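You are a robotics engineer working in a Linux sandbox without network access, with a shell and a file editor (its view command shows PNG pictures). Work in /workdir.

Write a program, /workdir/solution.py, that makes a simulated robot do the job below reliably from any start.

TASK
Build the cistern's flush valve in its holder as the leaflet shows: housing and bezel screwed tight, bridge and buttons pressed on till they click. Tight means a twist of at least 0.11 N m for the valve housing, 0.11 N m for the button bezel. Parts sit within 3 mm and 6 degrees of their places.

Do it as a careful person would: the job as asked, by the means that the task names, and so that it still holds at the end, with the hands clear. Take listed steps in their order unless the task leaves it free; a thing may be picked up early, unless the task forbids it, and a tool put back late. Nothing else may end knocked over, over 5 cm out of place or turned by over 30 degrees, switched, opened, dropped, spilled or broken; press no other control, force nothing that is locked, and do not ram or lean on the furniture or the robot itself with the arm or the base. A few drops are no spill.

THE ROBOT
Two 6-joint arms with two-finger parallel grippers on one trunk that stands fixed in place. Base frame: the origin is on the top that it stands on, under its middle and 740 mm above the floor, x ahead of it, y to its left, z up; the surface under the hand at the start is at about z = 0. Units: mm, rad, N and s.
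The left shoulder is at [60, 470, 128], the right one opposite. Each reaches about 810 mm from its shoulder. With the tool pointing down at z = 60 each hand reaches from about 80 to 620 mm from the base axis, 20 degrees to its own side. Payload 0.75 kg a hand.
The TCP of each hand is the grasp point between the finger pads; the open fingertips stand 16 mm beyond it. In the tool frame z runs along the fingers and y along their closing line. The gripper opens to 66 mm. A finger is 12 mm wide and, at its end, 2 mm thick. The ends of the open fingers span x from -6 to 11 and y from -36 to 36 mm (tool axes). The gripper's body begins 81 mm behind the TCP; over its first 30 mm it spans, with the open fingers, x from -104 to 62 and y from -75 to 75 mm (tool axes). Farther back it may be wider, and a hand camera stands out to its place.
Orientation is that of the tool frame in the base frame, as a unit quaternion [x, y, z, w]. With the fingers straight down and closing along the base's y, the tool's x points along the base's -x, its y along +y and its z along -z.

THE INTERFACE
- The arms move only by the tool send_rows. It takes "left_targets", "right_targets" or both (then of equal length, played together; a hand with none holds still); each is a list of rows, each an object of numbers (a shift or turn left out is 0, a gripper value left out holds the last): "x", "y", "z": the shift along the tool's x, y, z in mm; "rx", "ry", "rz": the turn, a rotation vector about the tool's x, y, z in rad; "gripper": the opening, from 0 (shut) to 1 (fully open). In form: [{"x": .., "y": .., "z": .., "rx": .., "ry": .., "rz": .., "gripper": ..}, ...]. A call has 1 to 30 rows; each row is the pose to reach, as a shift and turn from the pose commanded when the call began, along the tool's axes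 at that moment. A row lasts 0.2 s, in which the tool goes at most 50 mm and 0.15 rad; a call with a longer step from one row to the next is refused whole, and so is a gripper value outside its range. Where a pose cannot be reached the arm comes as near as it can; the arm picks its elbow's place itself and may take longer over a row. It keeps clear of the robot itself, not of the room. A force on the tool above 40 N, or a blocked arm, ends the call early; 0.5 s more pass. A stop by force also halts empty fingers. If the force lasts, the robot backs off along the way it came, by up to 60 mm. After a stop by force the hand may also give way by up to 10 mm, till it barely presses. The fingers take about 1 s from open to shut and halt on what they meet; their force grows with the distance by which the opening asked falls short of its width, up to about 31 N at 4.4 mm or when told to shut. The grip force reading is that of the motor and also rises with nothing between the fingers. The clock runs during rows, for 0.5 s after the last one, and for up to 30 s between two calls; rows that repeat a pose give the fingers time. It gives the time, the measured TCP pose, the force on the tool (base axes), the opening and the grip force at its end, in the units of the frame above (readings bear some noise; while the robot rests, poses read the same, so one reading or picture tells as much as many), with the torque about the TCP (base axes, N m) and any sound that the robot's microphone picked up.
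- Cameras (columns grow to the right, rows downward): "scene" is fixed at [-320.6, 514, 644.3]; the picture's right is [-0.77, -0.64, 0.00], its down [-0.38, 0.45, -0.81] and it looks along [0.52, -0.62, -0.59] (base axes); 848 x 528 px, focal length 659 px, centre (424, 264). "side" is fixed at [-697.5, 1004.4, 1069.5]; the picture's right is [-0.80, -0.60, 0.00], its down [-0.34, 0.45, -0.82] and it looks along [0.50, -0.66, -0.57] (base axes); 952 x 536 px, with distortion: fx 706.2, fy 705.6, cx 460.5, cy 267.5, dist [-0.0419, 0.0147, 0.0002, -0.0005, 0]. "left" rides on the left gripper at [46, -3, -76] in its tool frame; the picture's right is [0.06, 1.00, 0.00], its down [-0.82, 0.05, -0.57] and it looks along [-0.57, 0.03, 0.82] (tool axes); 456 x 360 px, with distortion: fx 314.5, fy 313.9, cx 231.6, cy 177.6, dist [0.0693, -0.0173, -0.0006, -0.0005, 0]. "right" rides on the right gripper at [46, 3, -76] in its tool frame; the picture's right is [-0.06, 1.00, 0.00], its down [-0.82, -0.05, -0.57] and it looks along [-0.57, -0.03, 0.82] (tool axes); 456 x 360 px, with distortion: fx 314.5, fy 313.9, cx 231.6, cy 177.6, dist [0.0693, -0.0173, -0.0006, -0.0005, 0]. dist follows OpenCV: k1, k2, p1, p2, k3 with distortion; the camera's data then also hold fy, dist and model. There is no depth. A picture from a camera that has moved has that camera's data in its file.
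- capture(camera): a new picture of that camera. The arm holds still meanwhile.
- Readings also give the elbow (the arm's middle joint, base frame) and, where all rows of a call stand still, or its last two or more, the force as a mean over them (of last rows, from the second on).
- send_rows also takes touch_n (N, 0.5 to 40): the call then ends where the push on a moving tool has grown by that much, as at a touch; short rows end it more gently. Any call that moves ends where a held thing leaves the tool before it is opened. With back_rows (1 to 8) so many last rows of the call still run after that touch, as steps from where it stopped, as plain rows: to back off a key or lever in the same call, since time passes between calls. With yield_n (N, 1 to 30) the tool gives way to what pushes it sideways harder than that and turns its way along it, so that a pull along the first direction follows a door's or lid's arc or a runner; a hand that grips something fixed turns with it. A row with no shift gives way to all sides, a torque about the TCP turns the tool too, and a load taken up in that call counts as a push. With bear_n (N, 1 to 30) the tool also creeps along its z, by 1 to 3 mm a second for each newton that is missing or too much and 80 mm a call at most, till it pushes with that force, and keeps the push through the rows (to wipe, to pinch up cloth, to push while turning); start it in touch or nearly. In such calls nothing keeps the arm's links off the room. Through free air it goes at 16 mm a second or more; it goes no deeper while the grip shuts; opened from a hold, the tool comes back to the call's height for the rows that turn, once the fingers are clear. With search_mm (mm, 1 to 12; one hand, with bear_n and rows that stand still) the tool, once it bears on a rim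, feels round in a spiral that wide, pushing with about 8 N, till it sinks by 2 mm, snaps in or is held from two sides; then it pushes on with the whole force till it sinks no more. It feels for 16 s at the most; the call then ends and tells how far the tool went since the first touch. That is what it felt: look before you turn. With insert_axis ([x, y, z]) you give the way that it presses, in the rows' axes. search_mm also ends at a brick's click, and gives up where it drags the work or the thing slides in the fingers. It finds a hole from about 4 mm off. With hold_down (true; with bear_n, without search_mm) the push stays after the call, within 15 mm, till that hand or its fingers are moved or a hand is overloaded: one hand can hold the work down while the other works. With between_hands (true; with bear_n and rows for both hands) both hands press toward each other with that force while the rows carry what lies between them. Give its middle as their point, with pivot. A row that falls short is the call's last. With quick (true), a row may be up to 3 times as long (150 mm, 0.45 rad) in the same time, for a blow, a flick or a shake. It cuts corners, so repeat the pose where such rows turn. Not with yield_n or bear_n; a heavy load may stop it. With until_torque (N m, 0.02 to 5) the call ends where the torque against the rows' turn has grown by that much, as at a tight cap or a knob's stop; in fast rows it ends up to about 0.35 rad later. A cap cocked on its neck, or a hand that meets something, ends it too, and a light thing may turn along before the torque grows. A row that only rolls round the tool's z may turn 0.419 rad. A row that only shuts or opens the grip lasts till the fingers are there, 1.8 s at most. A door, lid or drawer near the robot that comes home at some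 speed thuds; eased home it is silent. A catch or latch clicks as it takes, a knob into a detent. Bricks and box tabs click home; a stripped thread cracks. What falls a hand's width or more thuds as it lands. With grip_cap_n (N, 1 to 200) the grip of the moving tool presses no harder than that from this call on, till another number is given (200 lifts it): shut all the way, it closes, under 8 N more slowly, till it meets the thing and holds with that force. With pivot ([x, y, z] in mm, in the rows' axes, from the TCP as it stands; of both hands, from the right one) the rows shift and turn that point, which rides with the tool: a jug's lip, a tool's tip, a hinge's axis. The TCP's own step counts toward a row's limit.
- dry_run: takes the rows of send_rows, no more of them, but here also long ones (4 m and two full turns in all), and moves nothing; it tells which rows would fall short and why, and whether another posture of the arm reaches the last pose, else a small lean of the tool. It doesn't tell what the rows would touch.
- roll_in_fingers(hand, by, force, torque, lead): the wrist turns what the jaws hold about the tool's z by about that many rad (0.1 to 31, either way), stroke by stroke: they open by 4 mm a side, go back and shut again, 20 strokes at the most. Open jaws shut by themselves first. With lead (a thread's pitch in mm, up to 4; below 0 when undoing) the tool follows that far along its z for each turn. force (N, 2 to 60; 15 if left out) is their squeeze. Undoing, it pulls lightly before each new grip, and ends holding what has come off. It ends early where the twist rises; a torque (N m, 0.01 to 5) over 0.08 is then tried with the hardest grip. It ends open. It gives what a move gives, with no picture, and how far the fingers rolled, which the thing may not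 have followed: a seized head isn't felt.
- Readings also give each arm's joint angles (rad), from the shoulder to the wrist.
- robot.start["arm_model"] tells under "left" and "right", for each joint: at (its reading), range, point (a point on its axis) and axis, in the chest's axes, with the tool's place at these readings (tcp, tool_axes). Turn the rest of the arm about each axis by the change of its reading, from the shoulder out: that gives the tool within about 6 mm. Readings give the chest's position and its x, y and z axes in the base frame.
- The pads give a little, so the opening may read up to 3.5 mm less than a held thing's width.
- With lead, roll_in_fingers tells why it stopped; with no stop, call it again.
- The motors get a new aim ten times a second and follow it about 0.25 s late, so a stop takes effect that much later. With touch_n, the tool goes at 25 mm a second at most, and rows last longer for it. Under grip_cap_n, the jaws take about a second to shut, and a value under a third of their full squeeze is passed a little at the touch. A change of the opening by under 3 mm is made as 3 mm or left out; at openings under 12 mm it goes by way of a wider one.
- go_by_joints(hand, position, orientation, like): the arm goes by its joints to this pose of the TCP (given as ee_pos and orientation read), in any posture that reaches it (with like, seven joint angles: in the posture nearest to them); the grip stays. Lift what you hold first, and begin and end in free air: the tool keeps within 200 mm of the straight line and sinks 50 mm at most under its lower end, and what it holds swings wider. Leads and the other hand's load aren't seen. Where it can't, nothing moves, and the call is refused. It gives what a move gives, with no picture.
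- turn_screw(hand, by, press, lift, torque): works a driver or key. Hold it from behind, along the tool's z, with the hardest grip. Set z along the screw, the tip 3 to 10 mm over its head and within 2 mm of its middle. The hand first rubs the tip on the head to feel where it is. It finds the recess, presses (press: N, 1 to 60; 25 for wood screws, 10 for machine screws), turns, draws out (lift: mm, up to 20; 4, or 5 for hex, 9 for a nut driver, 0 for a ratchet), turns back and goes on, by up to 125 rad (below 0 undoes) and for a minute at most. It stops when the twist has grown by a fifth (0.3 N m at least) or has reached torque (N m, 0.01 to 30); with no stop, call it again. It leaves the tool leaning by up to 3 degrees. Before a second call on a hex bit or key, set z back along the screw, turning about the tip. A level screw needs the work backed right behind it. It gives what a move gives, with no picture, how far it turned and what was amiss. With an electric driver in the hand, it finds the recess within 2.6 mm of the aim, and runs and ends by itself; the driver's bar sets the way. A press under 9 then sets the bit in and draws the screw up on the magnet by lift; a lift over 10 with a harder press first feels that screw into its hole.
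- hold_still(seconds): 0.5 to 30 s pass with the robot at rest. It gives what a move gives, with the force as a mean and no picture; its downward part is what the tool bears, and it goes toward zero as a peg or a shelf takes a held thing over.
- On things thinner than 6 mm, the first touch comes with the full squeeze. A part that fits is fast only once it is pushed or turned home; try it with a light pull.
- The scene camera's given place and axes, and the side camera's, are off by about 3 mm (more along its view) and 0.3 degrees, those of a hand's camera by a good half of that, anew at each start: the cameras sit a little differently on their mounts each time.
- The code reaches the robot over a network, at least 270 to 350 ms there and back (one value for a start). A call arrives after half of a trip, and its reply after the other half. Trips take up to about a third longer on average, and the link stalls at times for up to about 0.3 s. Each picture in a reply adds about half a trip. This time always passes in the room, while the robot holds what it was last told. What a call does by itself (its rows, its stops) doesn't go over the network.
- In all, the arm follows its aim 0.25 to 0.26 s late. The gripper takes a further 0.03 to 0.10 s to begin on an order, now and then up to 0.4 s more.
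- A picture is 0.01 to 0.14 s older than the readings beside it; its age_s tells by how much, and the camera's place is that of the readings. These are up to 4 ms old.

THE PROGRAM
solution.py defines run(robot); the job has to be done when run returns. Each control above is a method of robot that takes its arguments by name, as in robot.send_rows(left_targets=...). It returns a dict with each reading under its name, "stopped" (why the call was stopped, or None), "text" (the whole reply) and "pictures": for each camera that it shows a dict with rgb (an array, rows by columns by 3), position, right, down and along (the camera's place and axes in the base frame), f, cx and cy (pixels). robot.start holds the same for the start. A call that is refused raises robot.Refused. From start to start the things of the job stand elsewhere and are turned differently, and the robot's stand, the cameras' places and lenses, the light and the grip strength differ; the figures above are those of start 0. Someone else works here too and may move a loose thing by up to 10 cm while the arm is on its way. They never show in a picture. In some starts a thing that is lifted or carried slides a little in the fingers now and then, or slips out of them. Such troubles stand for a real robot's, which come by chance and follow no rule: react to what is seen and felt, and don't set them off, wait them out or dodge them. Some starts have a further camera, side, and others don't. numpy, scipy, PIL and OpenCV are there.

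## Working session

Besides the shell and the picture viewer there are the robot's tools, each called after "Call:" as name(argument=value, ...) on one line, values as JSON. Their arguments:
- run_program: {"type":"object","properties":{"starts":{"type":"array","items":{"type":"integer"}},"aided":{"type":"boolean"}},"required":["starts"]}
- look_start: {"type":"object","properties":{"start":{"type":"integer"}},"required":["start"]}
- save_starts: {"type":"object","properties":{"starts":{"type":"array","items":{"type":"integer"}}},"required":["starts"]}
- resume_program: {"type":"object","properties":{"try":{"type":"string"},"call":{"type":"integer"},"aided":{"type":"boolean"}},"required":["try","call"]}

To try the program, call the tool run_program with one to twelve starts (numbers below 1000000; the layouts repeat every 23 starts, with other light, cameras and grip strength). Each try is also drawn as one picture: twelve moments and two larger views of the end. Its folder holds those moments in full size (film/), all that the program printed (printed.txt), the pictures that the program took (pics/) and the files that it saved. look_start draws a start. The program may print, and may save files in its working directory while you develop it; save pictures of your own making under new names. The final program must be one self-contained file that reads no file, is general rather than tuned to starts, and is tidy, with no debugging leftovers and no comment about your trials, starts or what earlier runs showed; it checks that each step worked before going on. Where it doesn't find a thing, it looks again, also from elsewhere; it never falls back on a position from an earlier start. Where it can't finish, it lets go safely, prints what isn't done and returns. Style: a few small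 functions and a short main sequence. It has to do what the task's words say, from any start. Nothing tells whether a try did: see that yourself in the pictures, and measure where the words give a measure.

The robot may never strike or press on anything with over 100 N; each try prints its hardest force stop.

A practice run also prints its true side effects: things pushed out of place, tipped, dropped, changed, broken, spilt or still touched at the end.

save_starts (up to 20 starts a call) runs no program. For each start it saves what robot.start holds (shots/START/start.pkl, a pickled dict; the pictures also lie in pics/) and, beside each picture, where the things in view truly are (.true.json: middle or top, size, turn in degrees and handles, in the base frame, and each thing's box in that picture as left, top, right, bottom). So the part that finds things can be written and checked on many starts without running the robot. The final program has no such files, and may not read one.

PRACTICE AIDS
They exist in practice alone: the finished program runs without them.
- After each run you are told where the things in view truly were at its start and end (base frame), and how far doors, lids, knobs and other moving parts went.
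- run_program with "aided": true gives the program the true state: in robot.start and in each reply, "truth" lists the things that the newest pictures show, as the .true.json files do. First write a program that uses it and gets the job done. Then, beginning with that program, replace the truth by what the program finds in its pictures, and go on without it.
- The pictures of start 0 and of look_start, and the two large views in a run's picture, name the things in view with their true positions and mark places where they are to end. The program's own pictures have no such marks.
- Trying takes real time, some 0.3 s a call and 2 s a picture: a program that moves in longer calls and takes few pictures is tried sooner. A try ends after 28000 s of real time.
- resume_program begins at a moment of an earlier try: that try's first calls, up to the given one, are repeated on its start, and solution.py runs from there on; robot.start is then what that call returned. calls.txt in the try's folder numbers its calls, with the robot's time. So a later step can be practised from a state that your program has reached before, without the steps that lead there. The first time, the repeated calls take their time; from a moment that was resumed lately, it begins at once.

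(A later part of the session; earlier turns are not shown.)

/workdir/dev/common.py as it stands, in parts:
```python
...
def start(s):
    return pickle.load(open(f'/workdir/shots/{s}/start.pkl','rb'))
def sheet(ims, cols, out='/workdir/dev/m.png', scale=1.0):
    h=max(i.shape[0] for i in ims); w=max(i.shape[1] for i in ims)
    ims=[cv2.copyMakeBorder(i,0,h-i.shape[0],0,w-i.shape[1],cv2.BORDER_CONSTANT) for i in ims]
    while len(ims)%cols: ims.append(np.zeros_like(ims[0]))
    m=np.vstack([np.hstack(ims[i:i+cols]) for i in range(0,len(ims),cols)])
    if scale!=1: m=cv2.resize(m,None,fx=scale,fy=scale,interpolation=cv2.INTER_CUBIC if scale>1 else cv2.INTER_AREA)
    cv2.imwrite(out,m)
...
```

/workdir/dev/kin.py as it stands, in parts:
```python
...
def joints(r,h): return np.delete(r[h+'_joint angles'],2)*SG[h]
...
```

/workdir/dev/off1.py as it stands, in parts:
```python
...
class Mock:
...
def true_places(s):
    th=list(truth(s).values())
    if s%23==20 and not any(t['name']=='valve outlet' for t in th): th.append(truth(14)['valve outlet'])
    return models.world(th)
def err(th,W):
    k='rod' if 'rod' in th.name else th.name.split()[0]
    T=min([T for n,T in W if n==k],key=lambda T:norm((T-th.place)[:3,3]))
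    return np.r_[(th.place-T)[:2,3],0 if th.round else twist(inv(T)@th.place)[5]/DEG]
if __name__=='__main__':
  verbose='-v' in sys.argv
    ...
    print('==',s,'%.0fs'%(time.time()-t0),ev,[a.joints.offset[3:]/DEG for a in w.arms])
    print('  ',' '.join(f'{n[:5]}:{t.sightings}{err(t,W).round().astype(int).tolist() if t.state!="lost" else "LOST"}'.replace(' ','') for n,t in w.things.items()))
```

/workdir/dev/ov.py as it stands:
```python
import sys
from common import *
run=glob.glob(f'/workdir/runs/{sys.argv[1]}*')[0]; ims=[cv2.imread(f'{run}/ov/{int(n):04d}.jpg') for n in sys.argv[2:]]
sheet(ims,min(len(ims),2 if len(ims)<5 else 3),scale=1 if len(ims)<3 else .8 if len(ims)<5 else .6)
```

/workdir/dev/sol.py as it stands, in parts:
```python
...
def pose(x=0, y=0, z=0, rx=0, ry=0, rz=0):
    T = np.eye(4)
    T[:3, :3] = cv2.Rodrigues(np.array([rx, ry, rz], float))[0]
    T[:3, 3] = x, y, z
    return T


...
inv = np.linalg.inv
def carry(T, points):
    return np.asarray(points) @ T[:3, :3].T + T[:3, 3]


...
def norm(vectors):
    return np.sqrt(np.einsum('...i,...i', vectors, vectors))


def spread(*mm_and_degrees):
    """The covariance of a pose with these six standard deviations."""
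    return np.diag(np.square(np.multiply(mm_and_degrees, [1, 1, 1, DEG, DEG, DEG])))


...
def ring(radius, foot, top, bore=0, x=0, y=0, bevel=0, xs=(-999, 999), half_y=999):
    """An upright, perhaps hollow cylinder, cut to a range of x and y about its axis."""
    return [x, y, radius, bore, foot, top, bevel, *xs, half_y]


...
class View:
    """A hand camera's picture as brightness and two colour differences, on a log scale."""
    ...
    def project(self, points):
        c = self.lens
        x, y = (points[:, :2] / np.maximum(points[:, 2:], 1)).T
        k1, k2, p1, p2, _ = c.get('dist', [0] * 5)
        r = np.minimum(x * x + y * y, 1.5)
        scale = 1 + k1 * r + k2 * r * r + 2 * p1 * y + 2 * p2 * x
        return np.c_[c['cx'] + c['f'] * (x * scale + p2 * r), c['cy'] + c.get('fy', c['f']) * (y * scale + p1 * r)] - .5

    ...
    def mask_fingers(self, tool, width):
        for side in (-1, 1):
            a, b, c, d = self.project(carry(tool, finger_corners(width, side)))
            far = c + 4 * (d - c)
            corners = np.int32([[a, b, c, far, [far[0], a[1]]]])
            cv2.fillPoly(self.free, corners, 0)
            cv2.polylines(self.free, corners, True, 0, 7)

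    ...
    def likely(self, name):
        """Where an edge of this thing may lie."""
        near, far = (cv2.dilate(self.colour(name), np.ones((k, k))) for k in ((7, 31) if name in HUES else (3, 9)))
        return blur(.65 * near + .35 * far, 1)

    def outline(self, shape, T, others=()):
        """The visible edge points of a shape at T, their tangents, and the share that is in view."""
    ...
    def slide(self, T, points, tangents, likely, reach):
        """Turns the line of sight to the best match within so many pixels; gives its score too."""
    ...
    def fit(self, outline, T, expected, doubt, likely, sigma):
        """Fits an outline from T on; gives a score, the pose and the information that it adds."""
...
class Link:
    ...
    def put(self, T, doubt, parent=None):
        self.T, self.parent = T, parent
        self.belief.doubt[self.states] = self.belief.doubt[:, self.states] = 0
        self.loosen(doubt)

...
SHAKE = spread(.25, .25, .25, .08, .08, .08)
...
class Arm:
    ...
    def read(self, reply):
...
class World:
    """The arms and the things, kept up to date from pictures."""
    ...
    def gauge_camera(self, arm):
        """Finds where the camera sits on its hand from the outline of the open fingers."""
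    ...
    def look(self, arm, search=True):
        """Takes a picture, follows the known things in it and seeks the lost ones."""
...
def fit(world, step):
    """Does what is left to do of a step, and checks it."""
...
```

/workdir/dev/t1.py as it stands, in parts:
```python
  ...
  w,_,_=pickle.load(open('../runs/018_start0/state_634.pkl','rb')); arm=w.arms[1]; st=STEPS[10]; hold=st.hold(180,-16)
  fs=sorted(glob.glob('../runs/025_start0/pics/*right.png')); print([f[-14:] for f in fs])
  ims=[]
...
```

View /workdir/dev/m.png

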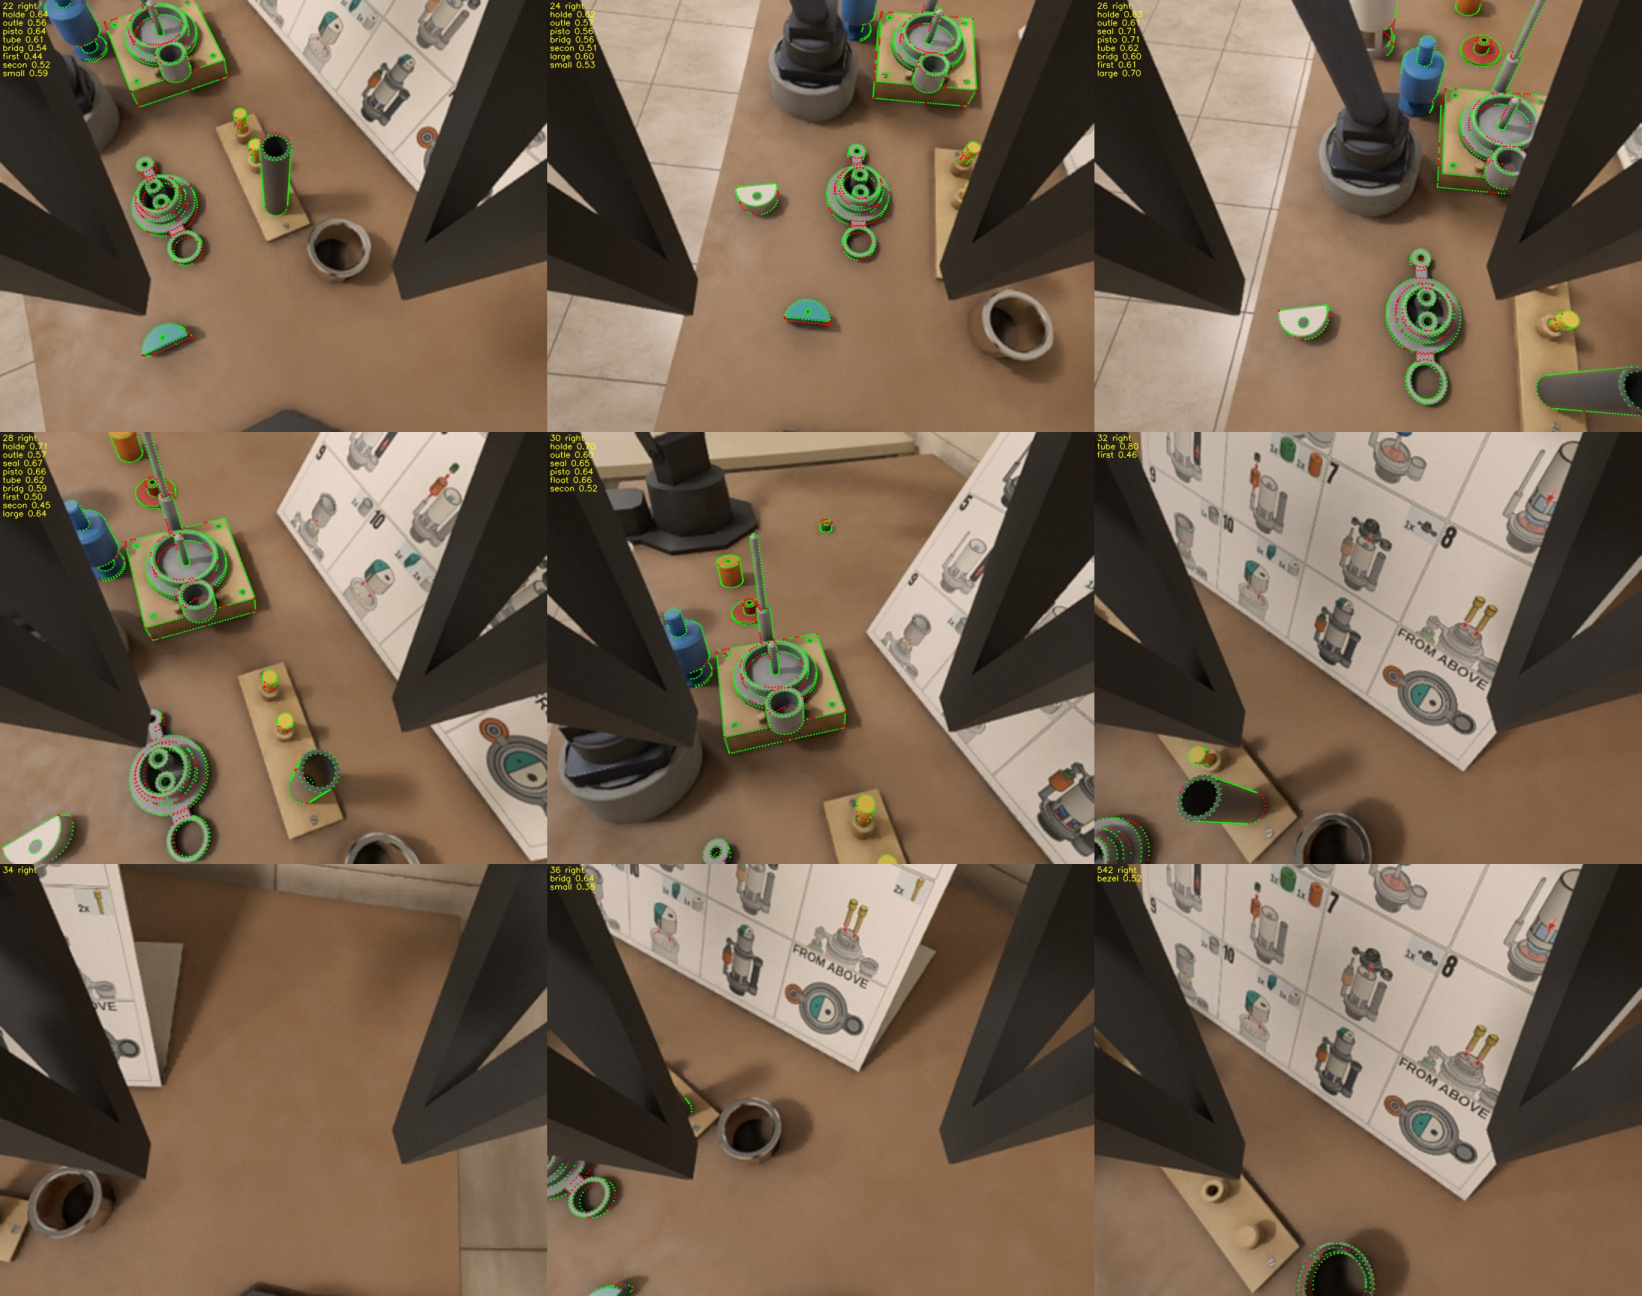

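```bash
cd /workdir/dev; export OMP_NUM_THREADS=1; df -h /workdir | tail -1; du -sh ../runs/027_start1/*| sort -h | tail -4; ls ../runs/008_start1/pics | head -4; cat > off2.py <<'F'
"""replays a run's survey; gives (world, [(arm, view, camera place)])"""
import sys,time
from common import *
import sol
from sol import *
from off1 import Mock,true_places,err
def pics(run):
    for f in sorted(glob.glob(f'/workdir/runs/{run}/pics/*t.png'),key=lambda f:int(f.split('/')[-1].split('_')[0])):
        if '/000_' in f: continue
        p=json.load(open(f[:-3]+'json')); p['rgb']=cv2.imread(f)[...,::-1]; yield f.endswith('right.png'),p
def replay(run):
    s=int(run.split('start')[1]); R=Mock(); f=f'/workdir/runs/{run}/start.pkl'
    R.start=pickle.load(open(f,'rb')) if os.path.exists(f) else start(s); w=World(R); out=[]; old=run<'009'
    for i,(side,p) in zip(range(16 if old else 18),pics(run)):
        arm=w.arms[side]; arm.tool.put(pose(),SHAKE,arm.joints); R.pic=p
        if (i%8==0 if old else i<2): w.gauge_camera(arm)
        if old or i>1: v=w.look(arm); out.append((arm,v,arm.joints.read.copy(),p))
    return w,out,true_places(s%23)
if __name__=='__main__':
  for run in sys.argv[1:]:
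    w,out,W=replay(run); R=w.robot
    for o in (w,*w.arms): o.robot=None
    pickle.dump((w,[(a,q,p) for a,v,q,p in out],W),open(f'sv/{run}.pkl','wb'))
    print(run,' '.join(f'{n[:5]}:{t.sightings}{err(t,W).round().astype(int).tolist() if t.state!="lost" else "LOST"}'.replace(' ','') for n,t in w.things.items() if t.state=='lost' or t.sightings<2 or norm(err(t,W))>12),flush=True)
F
mkdir -p sv; ls ../runs | grep -E '^(008|027)' | xargs -P2 -n7 python off2.py
cat > t3.py <<'F'
from common import *
from sol import *
ims=[]
for f in sorted(glob.glob('sv/*.pkl')):
    w,out,W=pickle.load(open(f,'rb')); t=w.things['bezel']; P=t.place if t.state!='lost' else [T for n,T in W if n=='bezel'][0]; k=0
    for a,q,p in out:
        a.joints.read=q; v=View(p); v.mask_fingers(inv(a.camera.T),66); T=inv(a.camera.place)@P
        if norm(T[:3,3])<450 and v.outline(t.shape,T)[2]>.9 and k<3:
            u=v.project(carry(T,[[0,0,30]]))[0]; im=cv2.resize(cv2.getRectSubPix(np.ascontiguousarray(p['rgb'][...,::-1]),(90,90),tuple(u)),None,fx=2.4,fy=2.4,interpolation=cv2.INTER_CUBIC); k+=1
            pts,tg,_=v.outline(t.shape,T); L=v.likely('bezel'); T=v.slide(T,pts,tg,L,10)[1]
            sc=[v.fit(lambda T:v.outline(t.shape,T),T,T,spread(40,40,1,.3,.3,.1),l,2.5)[0] for l in (L,L*0+1)]
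            cv2.putText(im,'%.2f %.2f'%tuple(sc),(3,14),0,.5,(0,255,255)); ims.append(im)
sheet(ims,7)
F
python t3.py
```

```text
/dev/vda        252G  2.7G   79G   4% /
1.5M	../runs/027_start1/film.png
3.5M	../runs/027_start1/film
20M	../runs/027_start1/ov
46M	../runs/027_start1/pics
000_left.json
000_left.png
000_right.json
000_right.png
008_start4 small:1[-5,0,0]
008_start1 
008_start6 
008_start10 bezel:0LOST
008_start8 bezel:1[-3,1,0]
008_start14 
027_start1 bezel:1[4,3,0]
008_start2 small:1[-1,-1,0]
027_start2 small:1[1,1,0]
027_start3 
008_start20 
027_start8 bezel:0LOST
008_start21 bezel:0LOST small:1[-1,2,0]
008_start3 bezel:1[6,5,0]
```

View /workdir/dev/m.png

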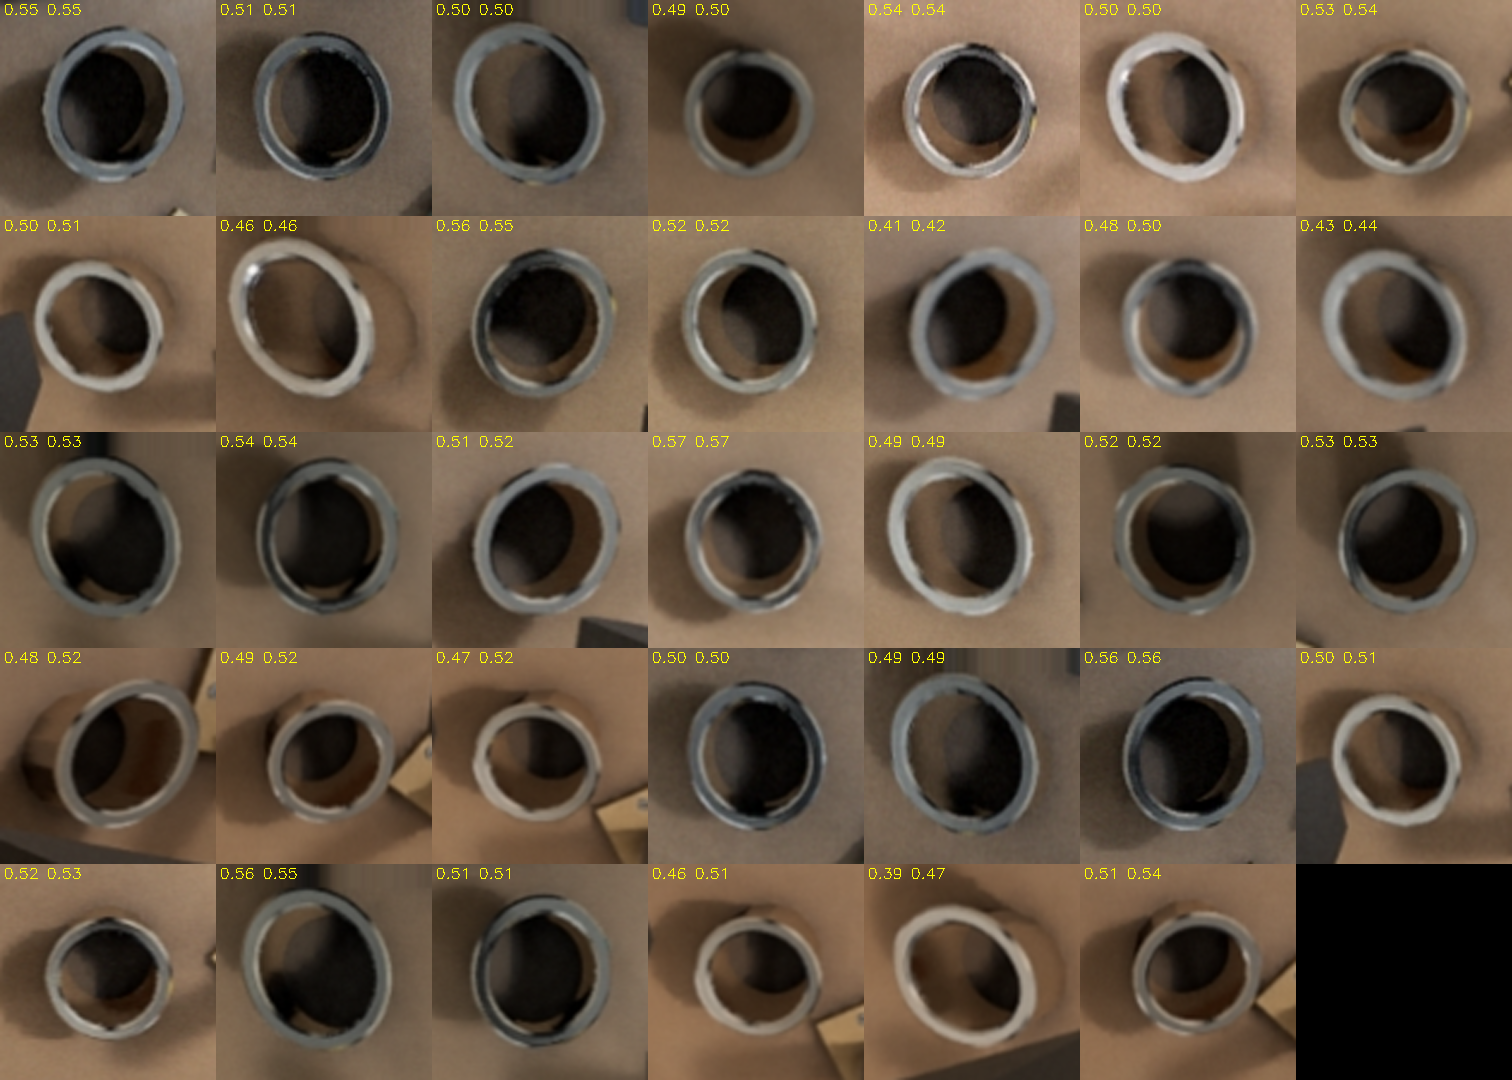

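```bash
cd /workdir/dev; export OMP_NUM_THREADS=1; cat > t4.py <<'F'
from common import *
from sol import *
D=[]
for f in sorted(glob.glob('sv/*.pkl')):
    w,out,W=pickle.load(open(f,'rb')); t=w.things['bezel']; P=t.place if t.state!='lost' else [T for n,T in W if n=='bezel'][0]; k=0
    for a,q,p in out:
        a.joints.read=q; T=inv(a.camera.place)@P
        if norm(T[:3,3])>450 or k>1: continue
        v=View(p); v.mask_fingers(inv(a.camera.T),66)
        if v.outline(t.shape,T)[2]>.9:
            pts,tg,_=v.outline(t.shape,T); L=v.likely('bezel'); D.append((v,v.slide(T,pts,tg,L,10)[1],L)); k+=1
for R,b,b0,z in [(27.5,21.7,21.7,42.6),(27.8,21.7,21.7,42.6),(27.5,22.2,21.7,42.6),(27.8,22.2,22,42.6),(27.5,22.6,22.3,42.6),(27.2,22.2,21.7,42.6)]:
    sh=np.array([ring(24.8,0,z-.5,b0),ring(R,z-1,z,b)])
    s=[v.fit(lambda T:v.outline(sh,T),T,T,spread(40,40,1,.3,.3,.1),L,2.5)[0] for v,T,L in D]; print(R,b,b0,np.percentile(s,[0,10,50,90]).round(2))
F
python t4.py; python ov.py 027_start1 $(grep -E 'look .* bezel (held|set)' ../runs/027_start1/log.txt | awk '{print $2}' | sed -n '4,7p')
```

```text
27.5 21.7 21.7 [0.48 0.58 0.63 0.7 ]
27.8 21.7 21.7 [0.49 0.59 0.66 0.71]
27.5 22.2 21.7 [0.47 0.55 0.61 0.65]
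27.8 22.2 22 [0.45 0.55 0.61 0.65]
27.5 22.6 22.3 [0.43 0.47 0.55 0.59]
27.2 22.2 21.7 [0.47 0.53 0.6  0.62]
```

View /workdir/dev/m.png

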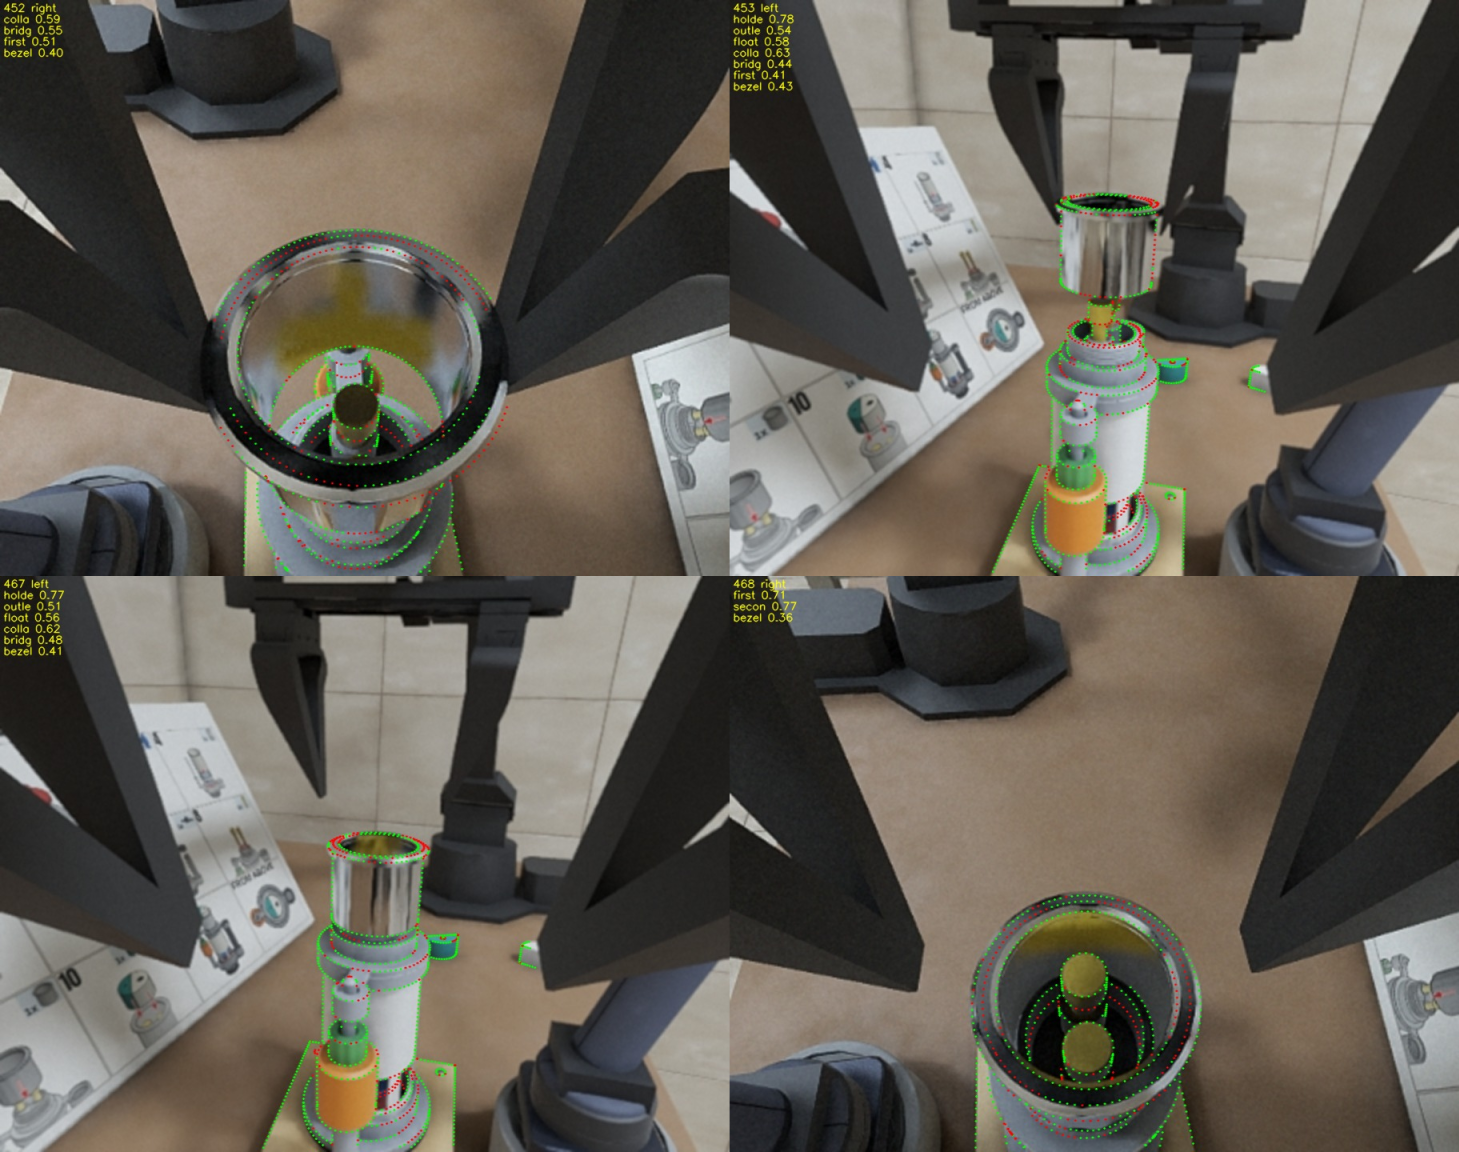

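```bash
cd /workdir/dev; ls; wc -l src/*; cat mk.sh full.sh res.sh sm.sh seg.sh lg.sh; cat src/a_geo.py src/b_view.py
```

```text
__pycache__
an1.py
an2.py
an3.py
an4.py
ba.pkl
ba.py
col.pkl
col.py
common.py
dbg.py
f1.py
f1.txt
f2.txt
f3.py
feas.py
fing.py
full.sh
guard.pkl
guard.py
guard2.py
guard3.py
guard4.py
kin.py
lg.sh
m.png
m2.png
masks.pkl
mk.sh
models.py
o1.pkl
o1.txt
o2.pkl
o2.txt
off1.py
off2.py
ov.py
p.out
par.json
res.sh
seg.sh
sm.sh
sol.py
src
src_old
sv
t1.py
t2.py
t3.py
t4.py
t5.py
vis.py
wrap.py
xlib.py
  176 src/a_geo.py
  128 src/b_view.py
   99 src/c_filter.py
  134 src/d_arm.py
  176 src/e_world.py
   87 src/f_plan.py
  416 src/g_steps.py
 1216 total
#!/bin/sh
cd /workdir/dev && cat src/*.py > sol.py
#!/bin/sh
cat > /workdir/solution.py <<F
import sys; sys.path.insert(0,'/workdir/dev')
import wrap, sol
def run(robot):
    wrap.main(robot, sol.run)
F
#!/bin/sh
# res.sh run n first last [python lines]
cat > /workdir/solution.py <<F
import sys; sys.path.insert(0,'/workdir/dev')
import wrap, sol
from sol import *
def body(robot):
    w=wrap.restore(robot,'$1',$2)
    $5
    all(sol.attempt(w,st) for st in STEPS[$3:$4])
    wrap.save(w,'end')
def run(robot):
    wrap.main(robot, body)
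F
#!/bin/sh
for d in /workdir/runs/$1*; do echo "== $(basename $d) $(grep -E '^> fit' $d/log.txt | sed -E 's/> fit (....)[a-z ]* #([0-9]+).*/\1\2/' | tr '\n' ' ')"; grep -E '^Fitting|^Not |Error|real time|stopped in|thud|crack' $d/log.txt | grep -v 'torque' | cut -c1-170 | uniq -c | sed -E 's/ +/ /g'; done
#!/bin/sh
# seg.sh run from to : log between call numbers
awk -v a=$2 -v b=$3 '{ if ($1=="mv"||$1=="look"||$1=="!") n=$2; if (n>=a && n<=b) print }' /workdir/runs/$1/log.txt | grep -v -E '> (creep|steady|travel|watch|plan|find|grasp|survey)|TROUBLE' | sed -E 's/ +/ /g; s/\{.grip_cap_n.: 200\}//; s/ (small|large) button / /; s/^ mv ([0-9]+) (.) [0-9]+ (part)?/\1\2 /; s/ w ([0-9]+)\.[0-9]/ w\1/; s/-0 /0 /g;s/ look / L/' | cut -c1-170
#!/bin/sh
# compact log: drops fine moves in free air and trace lines of helpers
grep -v -E '> (creep|steady|travel|watch|plan|find|take|grasp|survey)| mv [0-9]+ . [0-9]+ (tip| F)' /workdir/runs/$1*/log.txt | sed -E 's/ +/ /g; s/ M \[[^]]* ([-0-9.]+)\]/ M\1/; s/\{.grip_cap_n.: 200\}//; s/send_rows \{.*as far as the arm can.: .row [0-9, ]*\(row [0-9]*://' | cut -c1-190
"""Builds the cistern's flush valve in its holder, in the leaflet's order.

Every part is a small model of rings and boxes. The hand cameras fit these models to the edges
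that they see, and one Kalman filter turns the fits into the places of the parts and the errors
of both arms. One hand sets a part while the other watches it. Units: mm, rad, N, N m.
"""
import contextlib
import dataclasses
import itertools

import cv2
import numpy as np
from scipy.spatial.transform import Rotation

DEG = np.pi / 180


# ---------------------------------------------------------------- poses

def pose(x=0, y=0, z=0, rx=0, ry=0, rz=0):
    T = np.eye(4)
    T[:3, :3] = cv2.Rodrigues(np.array([rx, ry, rz], float))[0]
    T[:3, 3] = x, y, z
    return T


def twist(T):
    return np.r_[T[:3, 3], Rotation.from_matrix(T[:3, :3]).as_rotvec()]


inv = np.linalg.inv


def carry(T, points):
    return np.asarray(points) @ T[:3, :3].T + T[:3, 3]


def adjoint(T):
    R = T[:3, :3]
    return np.block([[R, np.cross(T[:3, 3], R.T).T], [0 * R, R]])


def norm(vectors):
    return np.sqrt(np.einsum('...i,...i', vectors, vectors))


def spread(*mm_and_degrees):
    """The covariance of a pose with these six standard deviations."""
    return np.diag(np.square(np.multiply(mm_and_degrees, [1, 1, 1, DEG, DEG, DEG])))


# ---------------------------------------------------------------- shapes

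X, Y, RADIUS, BORE, FOOT, TOP, BEVEL, X0, X1, HALF_Y = range(10)


def ring(radius, foot, top, bore=0, x=0, y=0, bevel=0, xs=(-999, 999), half_y=999):
    """An upright, perhaps hollow cylinder, cut to a range of x and y about its axis."""
    return [x, y, radius, bore, foot, top, bevel, *xs, half_y]


def box(x0, x1, y0, y1, foot, top):
    dx, dy = abs(x1 - x0) / 2, abs(y1 - y0) / 2
    return ring(1.02 * np.hypot(dx, dy), foot, top, 0, (x0 + x1) / 2, (y0 + y1) / 2, 0, (-dx, dx), dy)


def rim(solid, angles, radius, z):
    x = solid[X] + np.clip(radius * np.cos(angles), solid[X0], solid[X1])
    y = solid[Y] + np.clip(radius * np.sin(angles), -solid[HALF_Y], solid[HALF_Y])
    return np.stack(np.broadcast_arrays(x, y, z), -1).reshape(-1, 3)


def around(radius, step):
    count = max(12, int(2 * np.pi * radius / step))
    return (np.arange(count) + .5) * 2 * np.pi / count


def skin(shape, step=6):
    """Points all over the sides of a shape."""
    return np.vstack([rim(s, around(s[RADIUS], step), s[RADIUS],
                          np.linspace(s[FOOT], s[TOP], 2 + int((s[TOP] - s[FOOT]) / step))[:, None]) for s in shape])


def distance(shape, points):
    """How near the points come to a shape, its bores taken as filled."""
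    x, y, z = points[:, :1] - shape[:, X], points[:, 1:2] - shape[:, Y], points[:, 2:]
    dx = np.maximum(np.maximum(shape[:, X0] - x, x - shape[:, X1]), 0)
    side = np.maximum(np.hypot(x, y) - shape[:, RADIUS], np.hypot(dx, np.maximum(abs(y) - shape[:, HALF_Y], 0)))
    return np.hypot(side, np.maximum(np.maximum(shape[:, FOOT] - z, z - shape[:, TOP]), 0)).min(initial=999)


def edges(shape, eye, step):
    """Points and tangents along the rims and the outline of a shape as seen from the eye."""
    points, tangents = [], []
    for s in shape:
        for radius, bevel in [(s[RADIUS], s[BEVEL]), (s[BORE], 0)][:1 + (s[BORE] > 0)]:
            a = around(radius, step)
            along = rim(s, a + .01, radius, 0) - rim(s, a - .01, radius, 0)
            real = norm(along) > 1e-6
            sight = eye - rim(s, a, radius, s[TOP] - bevel)
            outward = np.cross(sight, along)[:, 2] / (norm(along) + 1e-9)
            outline, cut = real & ((bevel == 0) | (outward < 0)), bevel * (outward + sight[:, 2] < 0)
            points.append(rim(s, a, radius - cut, s[TOP] - bevel + cut)[outline])
            tangents.append(along[outline])
            if s[TOP] - s[FOOT] > 1:
                points.append(rim(s, a, radius, s[FOOT])[real])
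                tangents.append(along[real])
        a = around(1, .025)
        flat = rim(s, a, s[RADIUS], eye[2]) - eye
        bearing = np.arctan2(np.cross(flat.mean(0), flat)[:, 2], flat @ flat.mean(0))
        heights = np.arange(s[FOOT] + step / 2, s[TOP] - s[BEVEL] - step / 3, step)
        points.append(rim(s, a[[bearing.argmin(), bearing.argmax()]], s[RADIUS], heights[:, None]))
        tangents.append(np.tile([0, 0, 1.], (2 * len(heights), 1)))
    tangents = np.vstack(tangents)
    return np.vstack(points), tangents / norm(tangents)[:, None]


def hidden(shape, points, eye, grow):
    """Which of the points a shape, grown by some millimetres, hides from the eye."""
    ray = (eye - points)[:, None] + 1e-9
    start = points[:, None] - shape[:, [X, Y, X]] * [1, 1, 0]
    low = np.c_[shape[:, X0], -shape[:, HALF_Y], shape[:, FOOT]] - grow
    high = np.c_[shape[:, X1], shape[:, HALF_Y], shape[:, TOP] - shape[:, BEVEL] * (grow < 0)] + grow
    ends = np.sort([(low - start) / ray, (high - start) / ray], axis=0)
    a, b, c = ((u[..., :2] * v[..., :2]).sum(2) for u, v in ((ray, ray), (ray, start), (start, start)))
    root = np.sqrt(np.maximum(b * b - a * (c - (shape[:, RADIUS] + grow) ** 2), 0))
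    enter = np.maximum(ends[0].max(2).clip(0), (-b - root) / a)
    leave = np.minimum(ends[1].min(2).clip(None, 1), (root - b) / a)
    widest = np.maximum((a * enter + 2 * b) * enter, (a * leave + 2 * b) * leave) + c
    bore = (shape[:, BORE] - grow) * (shape[:, BORE] > 0)
    return ((leave > enter) & (widest > bore ** 2) & (high[:, 2] > low[:, 2])).any(1)


def hand_shape(width):
    """The gripper in its tool frame: tapering fingers, rail, wrist and two camera blocks."""
    cuts = (0, 7, 15, 25, 37, 52, 70, 92)
    fingers = [box(max(-2 - .33 * b, -28), min(9 + .27 * b, 30), side * width / 2,
                   side * (width / 2 + min(1.5 + .44 * b, 27)), TIP - b, TIP - a)
               for a, b in zip(cuts, cuts[1:]) for side in (-1, 1)]
    return np.array(fingers + [box(-22, 22, -75, 75, -112, -75), box(-38, 32, -32, 32, -225, -80),
                               box(20, 62, -14, 14, -100, -74), box(-106, -35, -23, 23, -140, -81)])


def finger_corners(width, side):
    """The corners of a finger's outline as its own hand's camera sees it."""
    corners = np.array([[-25.1, 6.5, -50], [-1.5, 0, 15.9], [8.7, .2, 16.2], [17.4, 22.6, -30]])
    return (corners + [0, width / 2, 0]) * [1, side, 1]


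TIP, OPEN = 16, 66
ROD = [ring(3.95, 0, 32.9), ring(6.45, 32.9, 43.5)]
SHAPES = {name: np.array(solids, float) for name, solids in {
    'holder': [box(-56, 56, -56, 56, 0, 27.5)] + [ring(3.3, 27.5, 28, x=x, y=y) for x in (-46, 46) for y in (-46, 46)],
    'outlet': [ring(39.5, 27.5, 31.9), ring(41, 31.9, 37.6), ring(32.9, 37.6, 48.9, 29.2),
               ring(3.85, 37.6, 78, bevel=2), ring(16.05, 32, 57.1, 12.6, x=54), ring(15, 34.5, 35, x=54),
               ring(7, 32, 78, x=-52, bevel=1), ring(3.5, 78, 158.7, x=-52, bevel=2)],
    'seal': [ring(24.5, 0, 3.1), ring(8.8, 3.1, 17.1, 4.05)],
    'piston': [ring(20, 0, 2.8), ring(9.35, 2.8, 25.2), ring(21.75, 25.2, 63.6, bevel=2.7), ring(7.5, 63.6, 87.2, bevel=1.2)],
    'housing': [ring(29.2, 0, 13.9, 26.3), ring(29.1, 39.4, 109, 26.3)],
    'tube': [ring(12.25, 0, 109.6, 9.8)],
    'float': [ring(15.7, 1.2, 34.6, 3.6)],
    'collar': [ring(9.7, .3, 13.4, 3.6)],
    'bridge': [ring(32.5, 0, 11.6), ring(24.85, 11.6, 21.8), ring(20.7, 21.8, 33.4, 17.8),
               ring(7.6, 19.8, 33.3, 4, x=10), ring(7.6, 19.8, 33.3, 4, x=-10),
               ring(16.4, .7, 11.6, 13.2, x=54), ring(9, .2, 11.7, 3.6, x=-52)],
    'first rod': ROD,
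    'second rod': ROD,
    'bezel': [ring(24.8, 0, 43.6, 21.7), ring(27.5, 41.2, 42.1, 23)],
    'large button': [ring(20.8, 0, 21.5, xs=(-2.6, 999)), ring(4.4, 21.5, 21.6, x=10)],
    'small button': [ring(20.7, 0, 21.1, xs=(-999, -3.4), half_y=20.4), ring(2.1, 21.1, 21.2, x=-10)],
}.items()}
# Of the coloured parts: the range of hue in degrees and the least chroma.
HUES = {'seal': (18, 44, .35), 'float': (52, 73, .42), 'first rod': (75, 100, .24), 'second rod': (75, 100, .24),
        'collar': (112, 182, .18), 'small button': (186, 220, .18), 'piston': (220, 256, .18)}


# ---------------------------------------------------------------- pictures

def camera_pose(picture):
    u, _, v = np.linalg.svd(np.c_[picture['right'], picture['down'], picture['along']])
    return pose(*picture['position'], *Rotation.from_matrix(u @ v).as_rotvec())


def blur(image, sigma):
    return cv2.GaussianBlur(image.astype(np.float32), (0, 0), sigma)


def sample(image, pixels):
    pixels = pixels.astype(np.float32)
    return cv2.remap(image, pixels[..., 0], pixels[..., 1], cv2.INTER_LINEAR, borderMode=cv2.BORDER_REPLICATE)


class View:
    """A hand camera's picture as brightness and two colour differences, on a log scale."""

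    def __init__(self, picture):
        self.lens = picture
        opponents = np.float32([[.33, .33, .33], [1, -1, 0], [.5, .5, -1]])
        self.image = blur(np.log(np.asarray(picture['rgb']) + 20.), .6) @ opponents.T
        self.free = np.ones(self.image.shape[:2], np.uint8)
        self.chroma, self.hue = cv2.cartToPolar(*cv2.split(blur(self.image, 1))[1:], angleInDegrees=True)
        dx, dy = cv2.Sobel(self.image, -1, 1, 0) / 8, cv2.Sobel(self.image, -1, 0, 1) / 8
        slopes = np.array([norm(dx * np.cos(a) + dy * np.sin(a)) for a in np.arange(8) * np.pi / 8])
        slopes = np.maximum(slopes - 1.5 * np.roll(slopes, 4, axis=0), 0)
        self.edge_maps = np.array([blur(s / (s + .03), 1.3) for s in slopes])

    def project(self, points):
        c = self.lens
        x, y = (points[:, :2] / np.maximum(points[:, 2:], 1)).T
        k1, k2, p1, p2, _ = c.get('dist', [0] * 5)
        r = np.minimum(x * x + y * y, 1.5)
        scale = 1 + k1 * r + k2 * r * r + 2 * p1 * y + 2 * p2 * x
        return np.c_[c['cx'] + c['f'] * (x * scale + p2 * r), c['cy'] + c.get('fy', c['f']) * (y * scale + p1 * r)] - .5

    def inside(self, pixels):
        """Which pixels lie in the picture and beside the fingers."""
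        within = (pixels > 2).all(1) & (pixels < np.array(self.free.shape[::-1]) - 3).all(1)
        u, v = (pixels * within[:, None]).astype(int).T
        return within & (self.free[v, u] > 0)

    def mask_fingers(self, tool, width):
        for side in (-1, 1):
            a, b, c, d = self.project(carry(tool, finger_corners(width, side)))
            far = c + 4 * (d - c)
            corners = np.int32([[a, b, c, far, [far[0], a[1]]]])
            cv2.fillPoly(self.free, corners, 0)
            cv2.polylines(self.free, corners, True, 0, 7)

    def colour(self, name):
        """Where the picture has a colour that this thing may have."""
        low, high, least = HUES.get(name, (49, 73, 0))
        fits = (low < self.hue) & (self.hue < high) & (self.chroma > least)
        if name == 'large button':
            fits = (self.chroma < .23) & (self.image[..., 0] > np.median(self.image[self.free > 0, 0]) - .4)
        elif name not in HUES:
            fits = (self.chroma < .2 + .2 * fits) | (name == 'holder')
        return np.uint8(fits) & self.free

    def likely(self, name):
        """Where an edge of this thing may lie."""
        near, far = (cv2.dilate(self.colour(name), np.ones((k, k))) for k in ((7, 31) if name in HUES else (3, 9)))
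        return blur(.65 * near + .35 * far, 1)

    def outline(self, shape, T, others=()):
        """The visible edge points of a shape at T, their tangents, and the share that is in view."""
        eye = inv(T)[:3, 3]
        points, tangents = edges(shape, eye, np.clip(3 * norm(eye) / self.lens['f'], 1.2, 3))
        facing = ~hidden(shape, points, eye, -.3)
        seen = carry(T, points)
        keep = facing & (seen[:, 2] > 20) & self.inside(self.project(seen))
        for other, place in others:
            keep[keep] = ~hidden(other, carry(inv(place), seen[keep]), inv(place)[:3, 3], 1)
        return points[keep], tangents[keep], keep.sum() / max(facing.sum(), 1)

    def normals(self, T, points, tangents):
        """The edge points' pixels, their normals, and how they move along these with the pose."""
        pixels = self.project(carry(T, points))
        slope = np.stack([self.project(carry(T, points + step)) - pixels for step in np.eye(3) / 100], 2) * 100
        normals = np.einsum('nij,nj->ni', slope, tangents)[:, ::-1] * [1, -1]
        normals /= norm(normals)[:, None] + 1e-9
        shift = np.einsum('ni,nij->nj', normals, slope)
        return pixels, normals, np.c_[shift, np.cross(points, shift)]

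    def slide(self, T, points, tangents, likely, reach):
        """Turns the line of sight to the best match within so many pixels; gives its score too."""
        pixels, normals, _ = self.normals(T, points, tangents)
        kinds = np.round(np.arctan2(normals[:, 1], normals[:, 0]) * 8 / np.pi).astype(int) % 8
        size = (2 * reach + 1,) * 2
        votes = sum(cv2.getRectSubPix(self.edge_maps[k], size, tuple(p)) * cv2.getRectSubPix(likely, size, tuple(p))
                    for k, p in zip(kinds, pixels))
        _, best, _, found = cv2.minMaxLoc(votes)
        here = np.r_[pixels.mean(0) - [self.lens['cx'], self.lens['cy']], self.lens['f']]
        there = here + [found[0] - reach, found[1] - reach, 0]
        return best / (len(points) + 10), pose(0, 0, 0, *np.cross(here / norm(here), there / norm(there))) @ T

    def nearest_edges(self, pixels, normals, likely, sigma):
        """How far along its normal each point's edge lies in the picture, and how clear it is."""
        steps = np.arange(-.5, 2 * np.ceil(2.5 * sigma + 1) + .6, .5) - np.ceil(2.5 * sigma + 1)
        lines = pixels[:, None] + steps[:, None] * normals[:, None]
        left, middle, right = (sample(self.image, lines + k * normals[:, None, ::-1] * [1, -1]) for k in (-1.2, 0, 1.2))
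        profile, askew = (left + middle + right) / 3, norm(left - right)[:, 2:-2]
        slope = norm(profile[:, 2:] - profile[:, :-2]) + 1e-6
        a, b, c = slope[:, :-2], slope[:, 1:-1], slope[:, 2:]
        peak = (b > a) & (b >= c)
        offsets = steps[2:-2] + peak * .25 * (a - c) / np.minimum(a - 2 * b + c, -1e-6)
        weights = peak * b * b / (b * b + askew ** 2 + .03 ** 2) * (b / b.max(1, keepdims=True)) ** .3
        weights = weights * np.exp(-.5 * (offsets / sigma) ** 2) * sample(likely, lines[:, 2:-2])
        return (weights * offsets).sum(1) / (weights.sum(1) + 1e-9), weights.max(1)

    def fit(self, outline, T, expected, doubt, likely, sigma):
        """Fits an outline from T on; gives a score, the pose and the information that it adds."""
        prior = inv(doubt)
        for turn, sigma in enumerate(np.r_[np.geomspace(sigma, .8, 8), .8]):
            if turn % 5 == 0:
                points, tangents, _ = outline(T)
            if len(points) < 8:
                return 0, T, 0 * prior
            pixels, normals, J = self.normals(T, points, tangents)
            offsets, clear = self.nearest_edges(pixels, normals, likely, sigma)
            weighted = J.T * clear / (clear + .25) / (2 * sigma) ** 2
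            T = T @ pose(*np.linalg.solve(weighted @ J + prior, weighted @ offsets - prior @ twist(inv(expected) @ T)))
        return clear.mean(), T, weighted @ J
```

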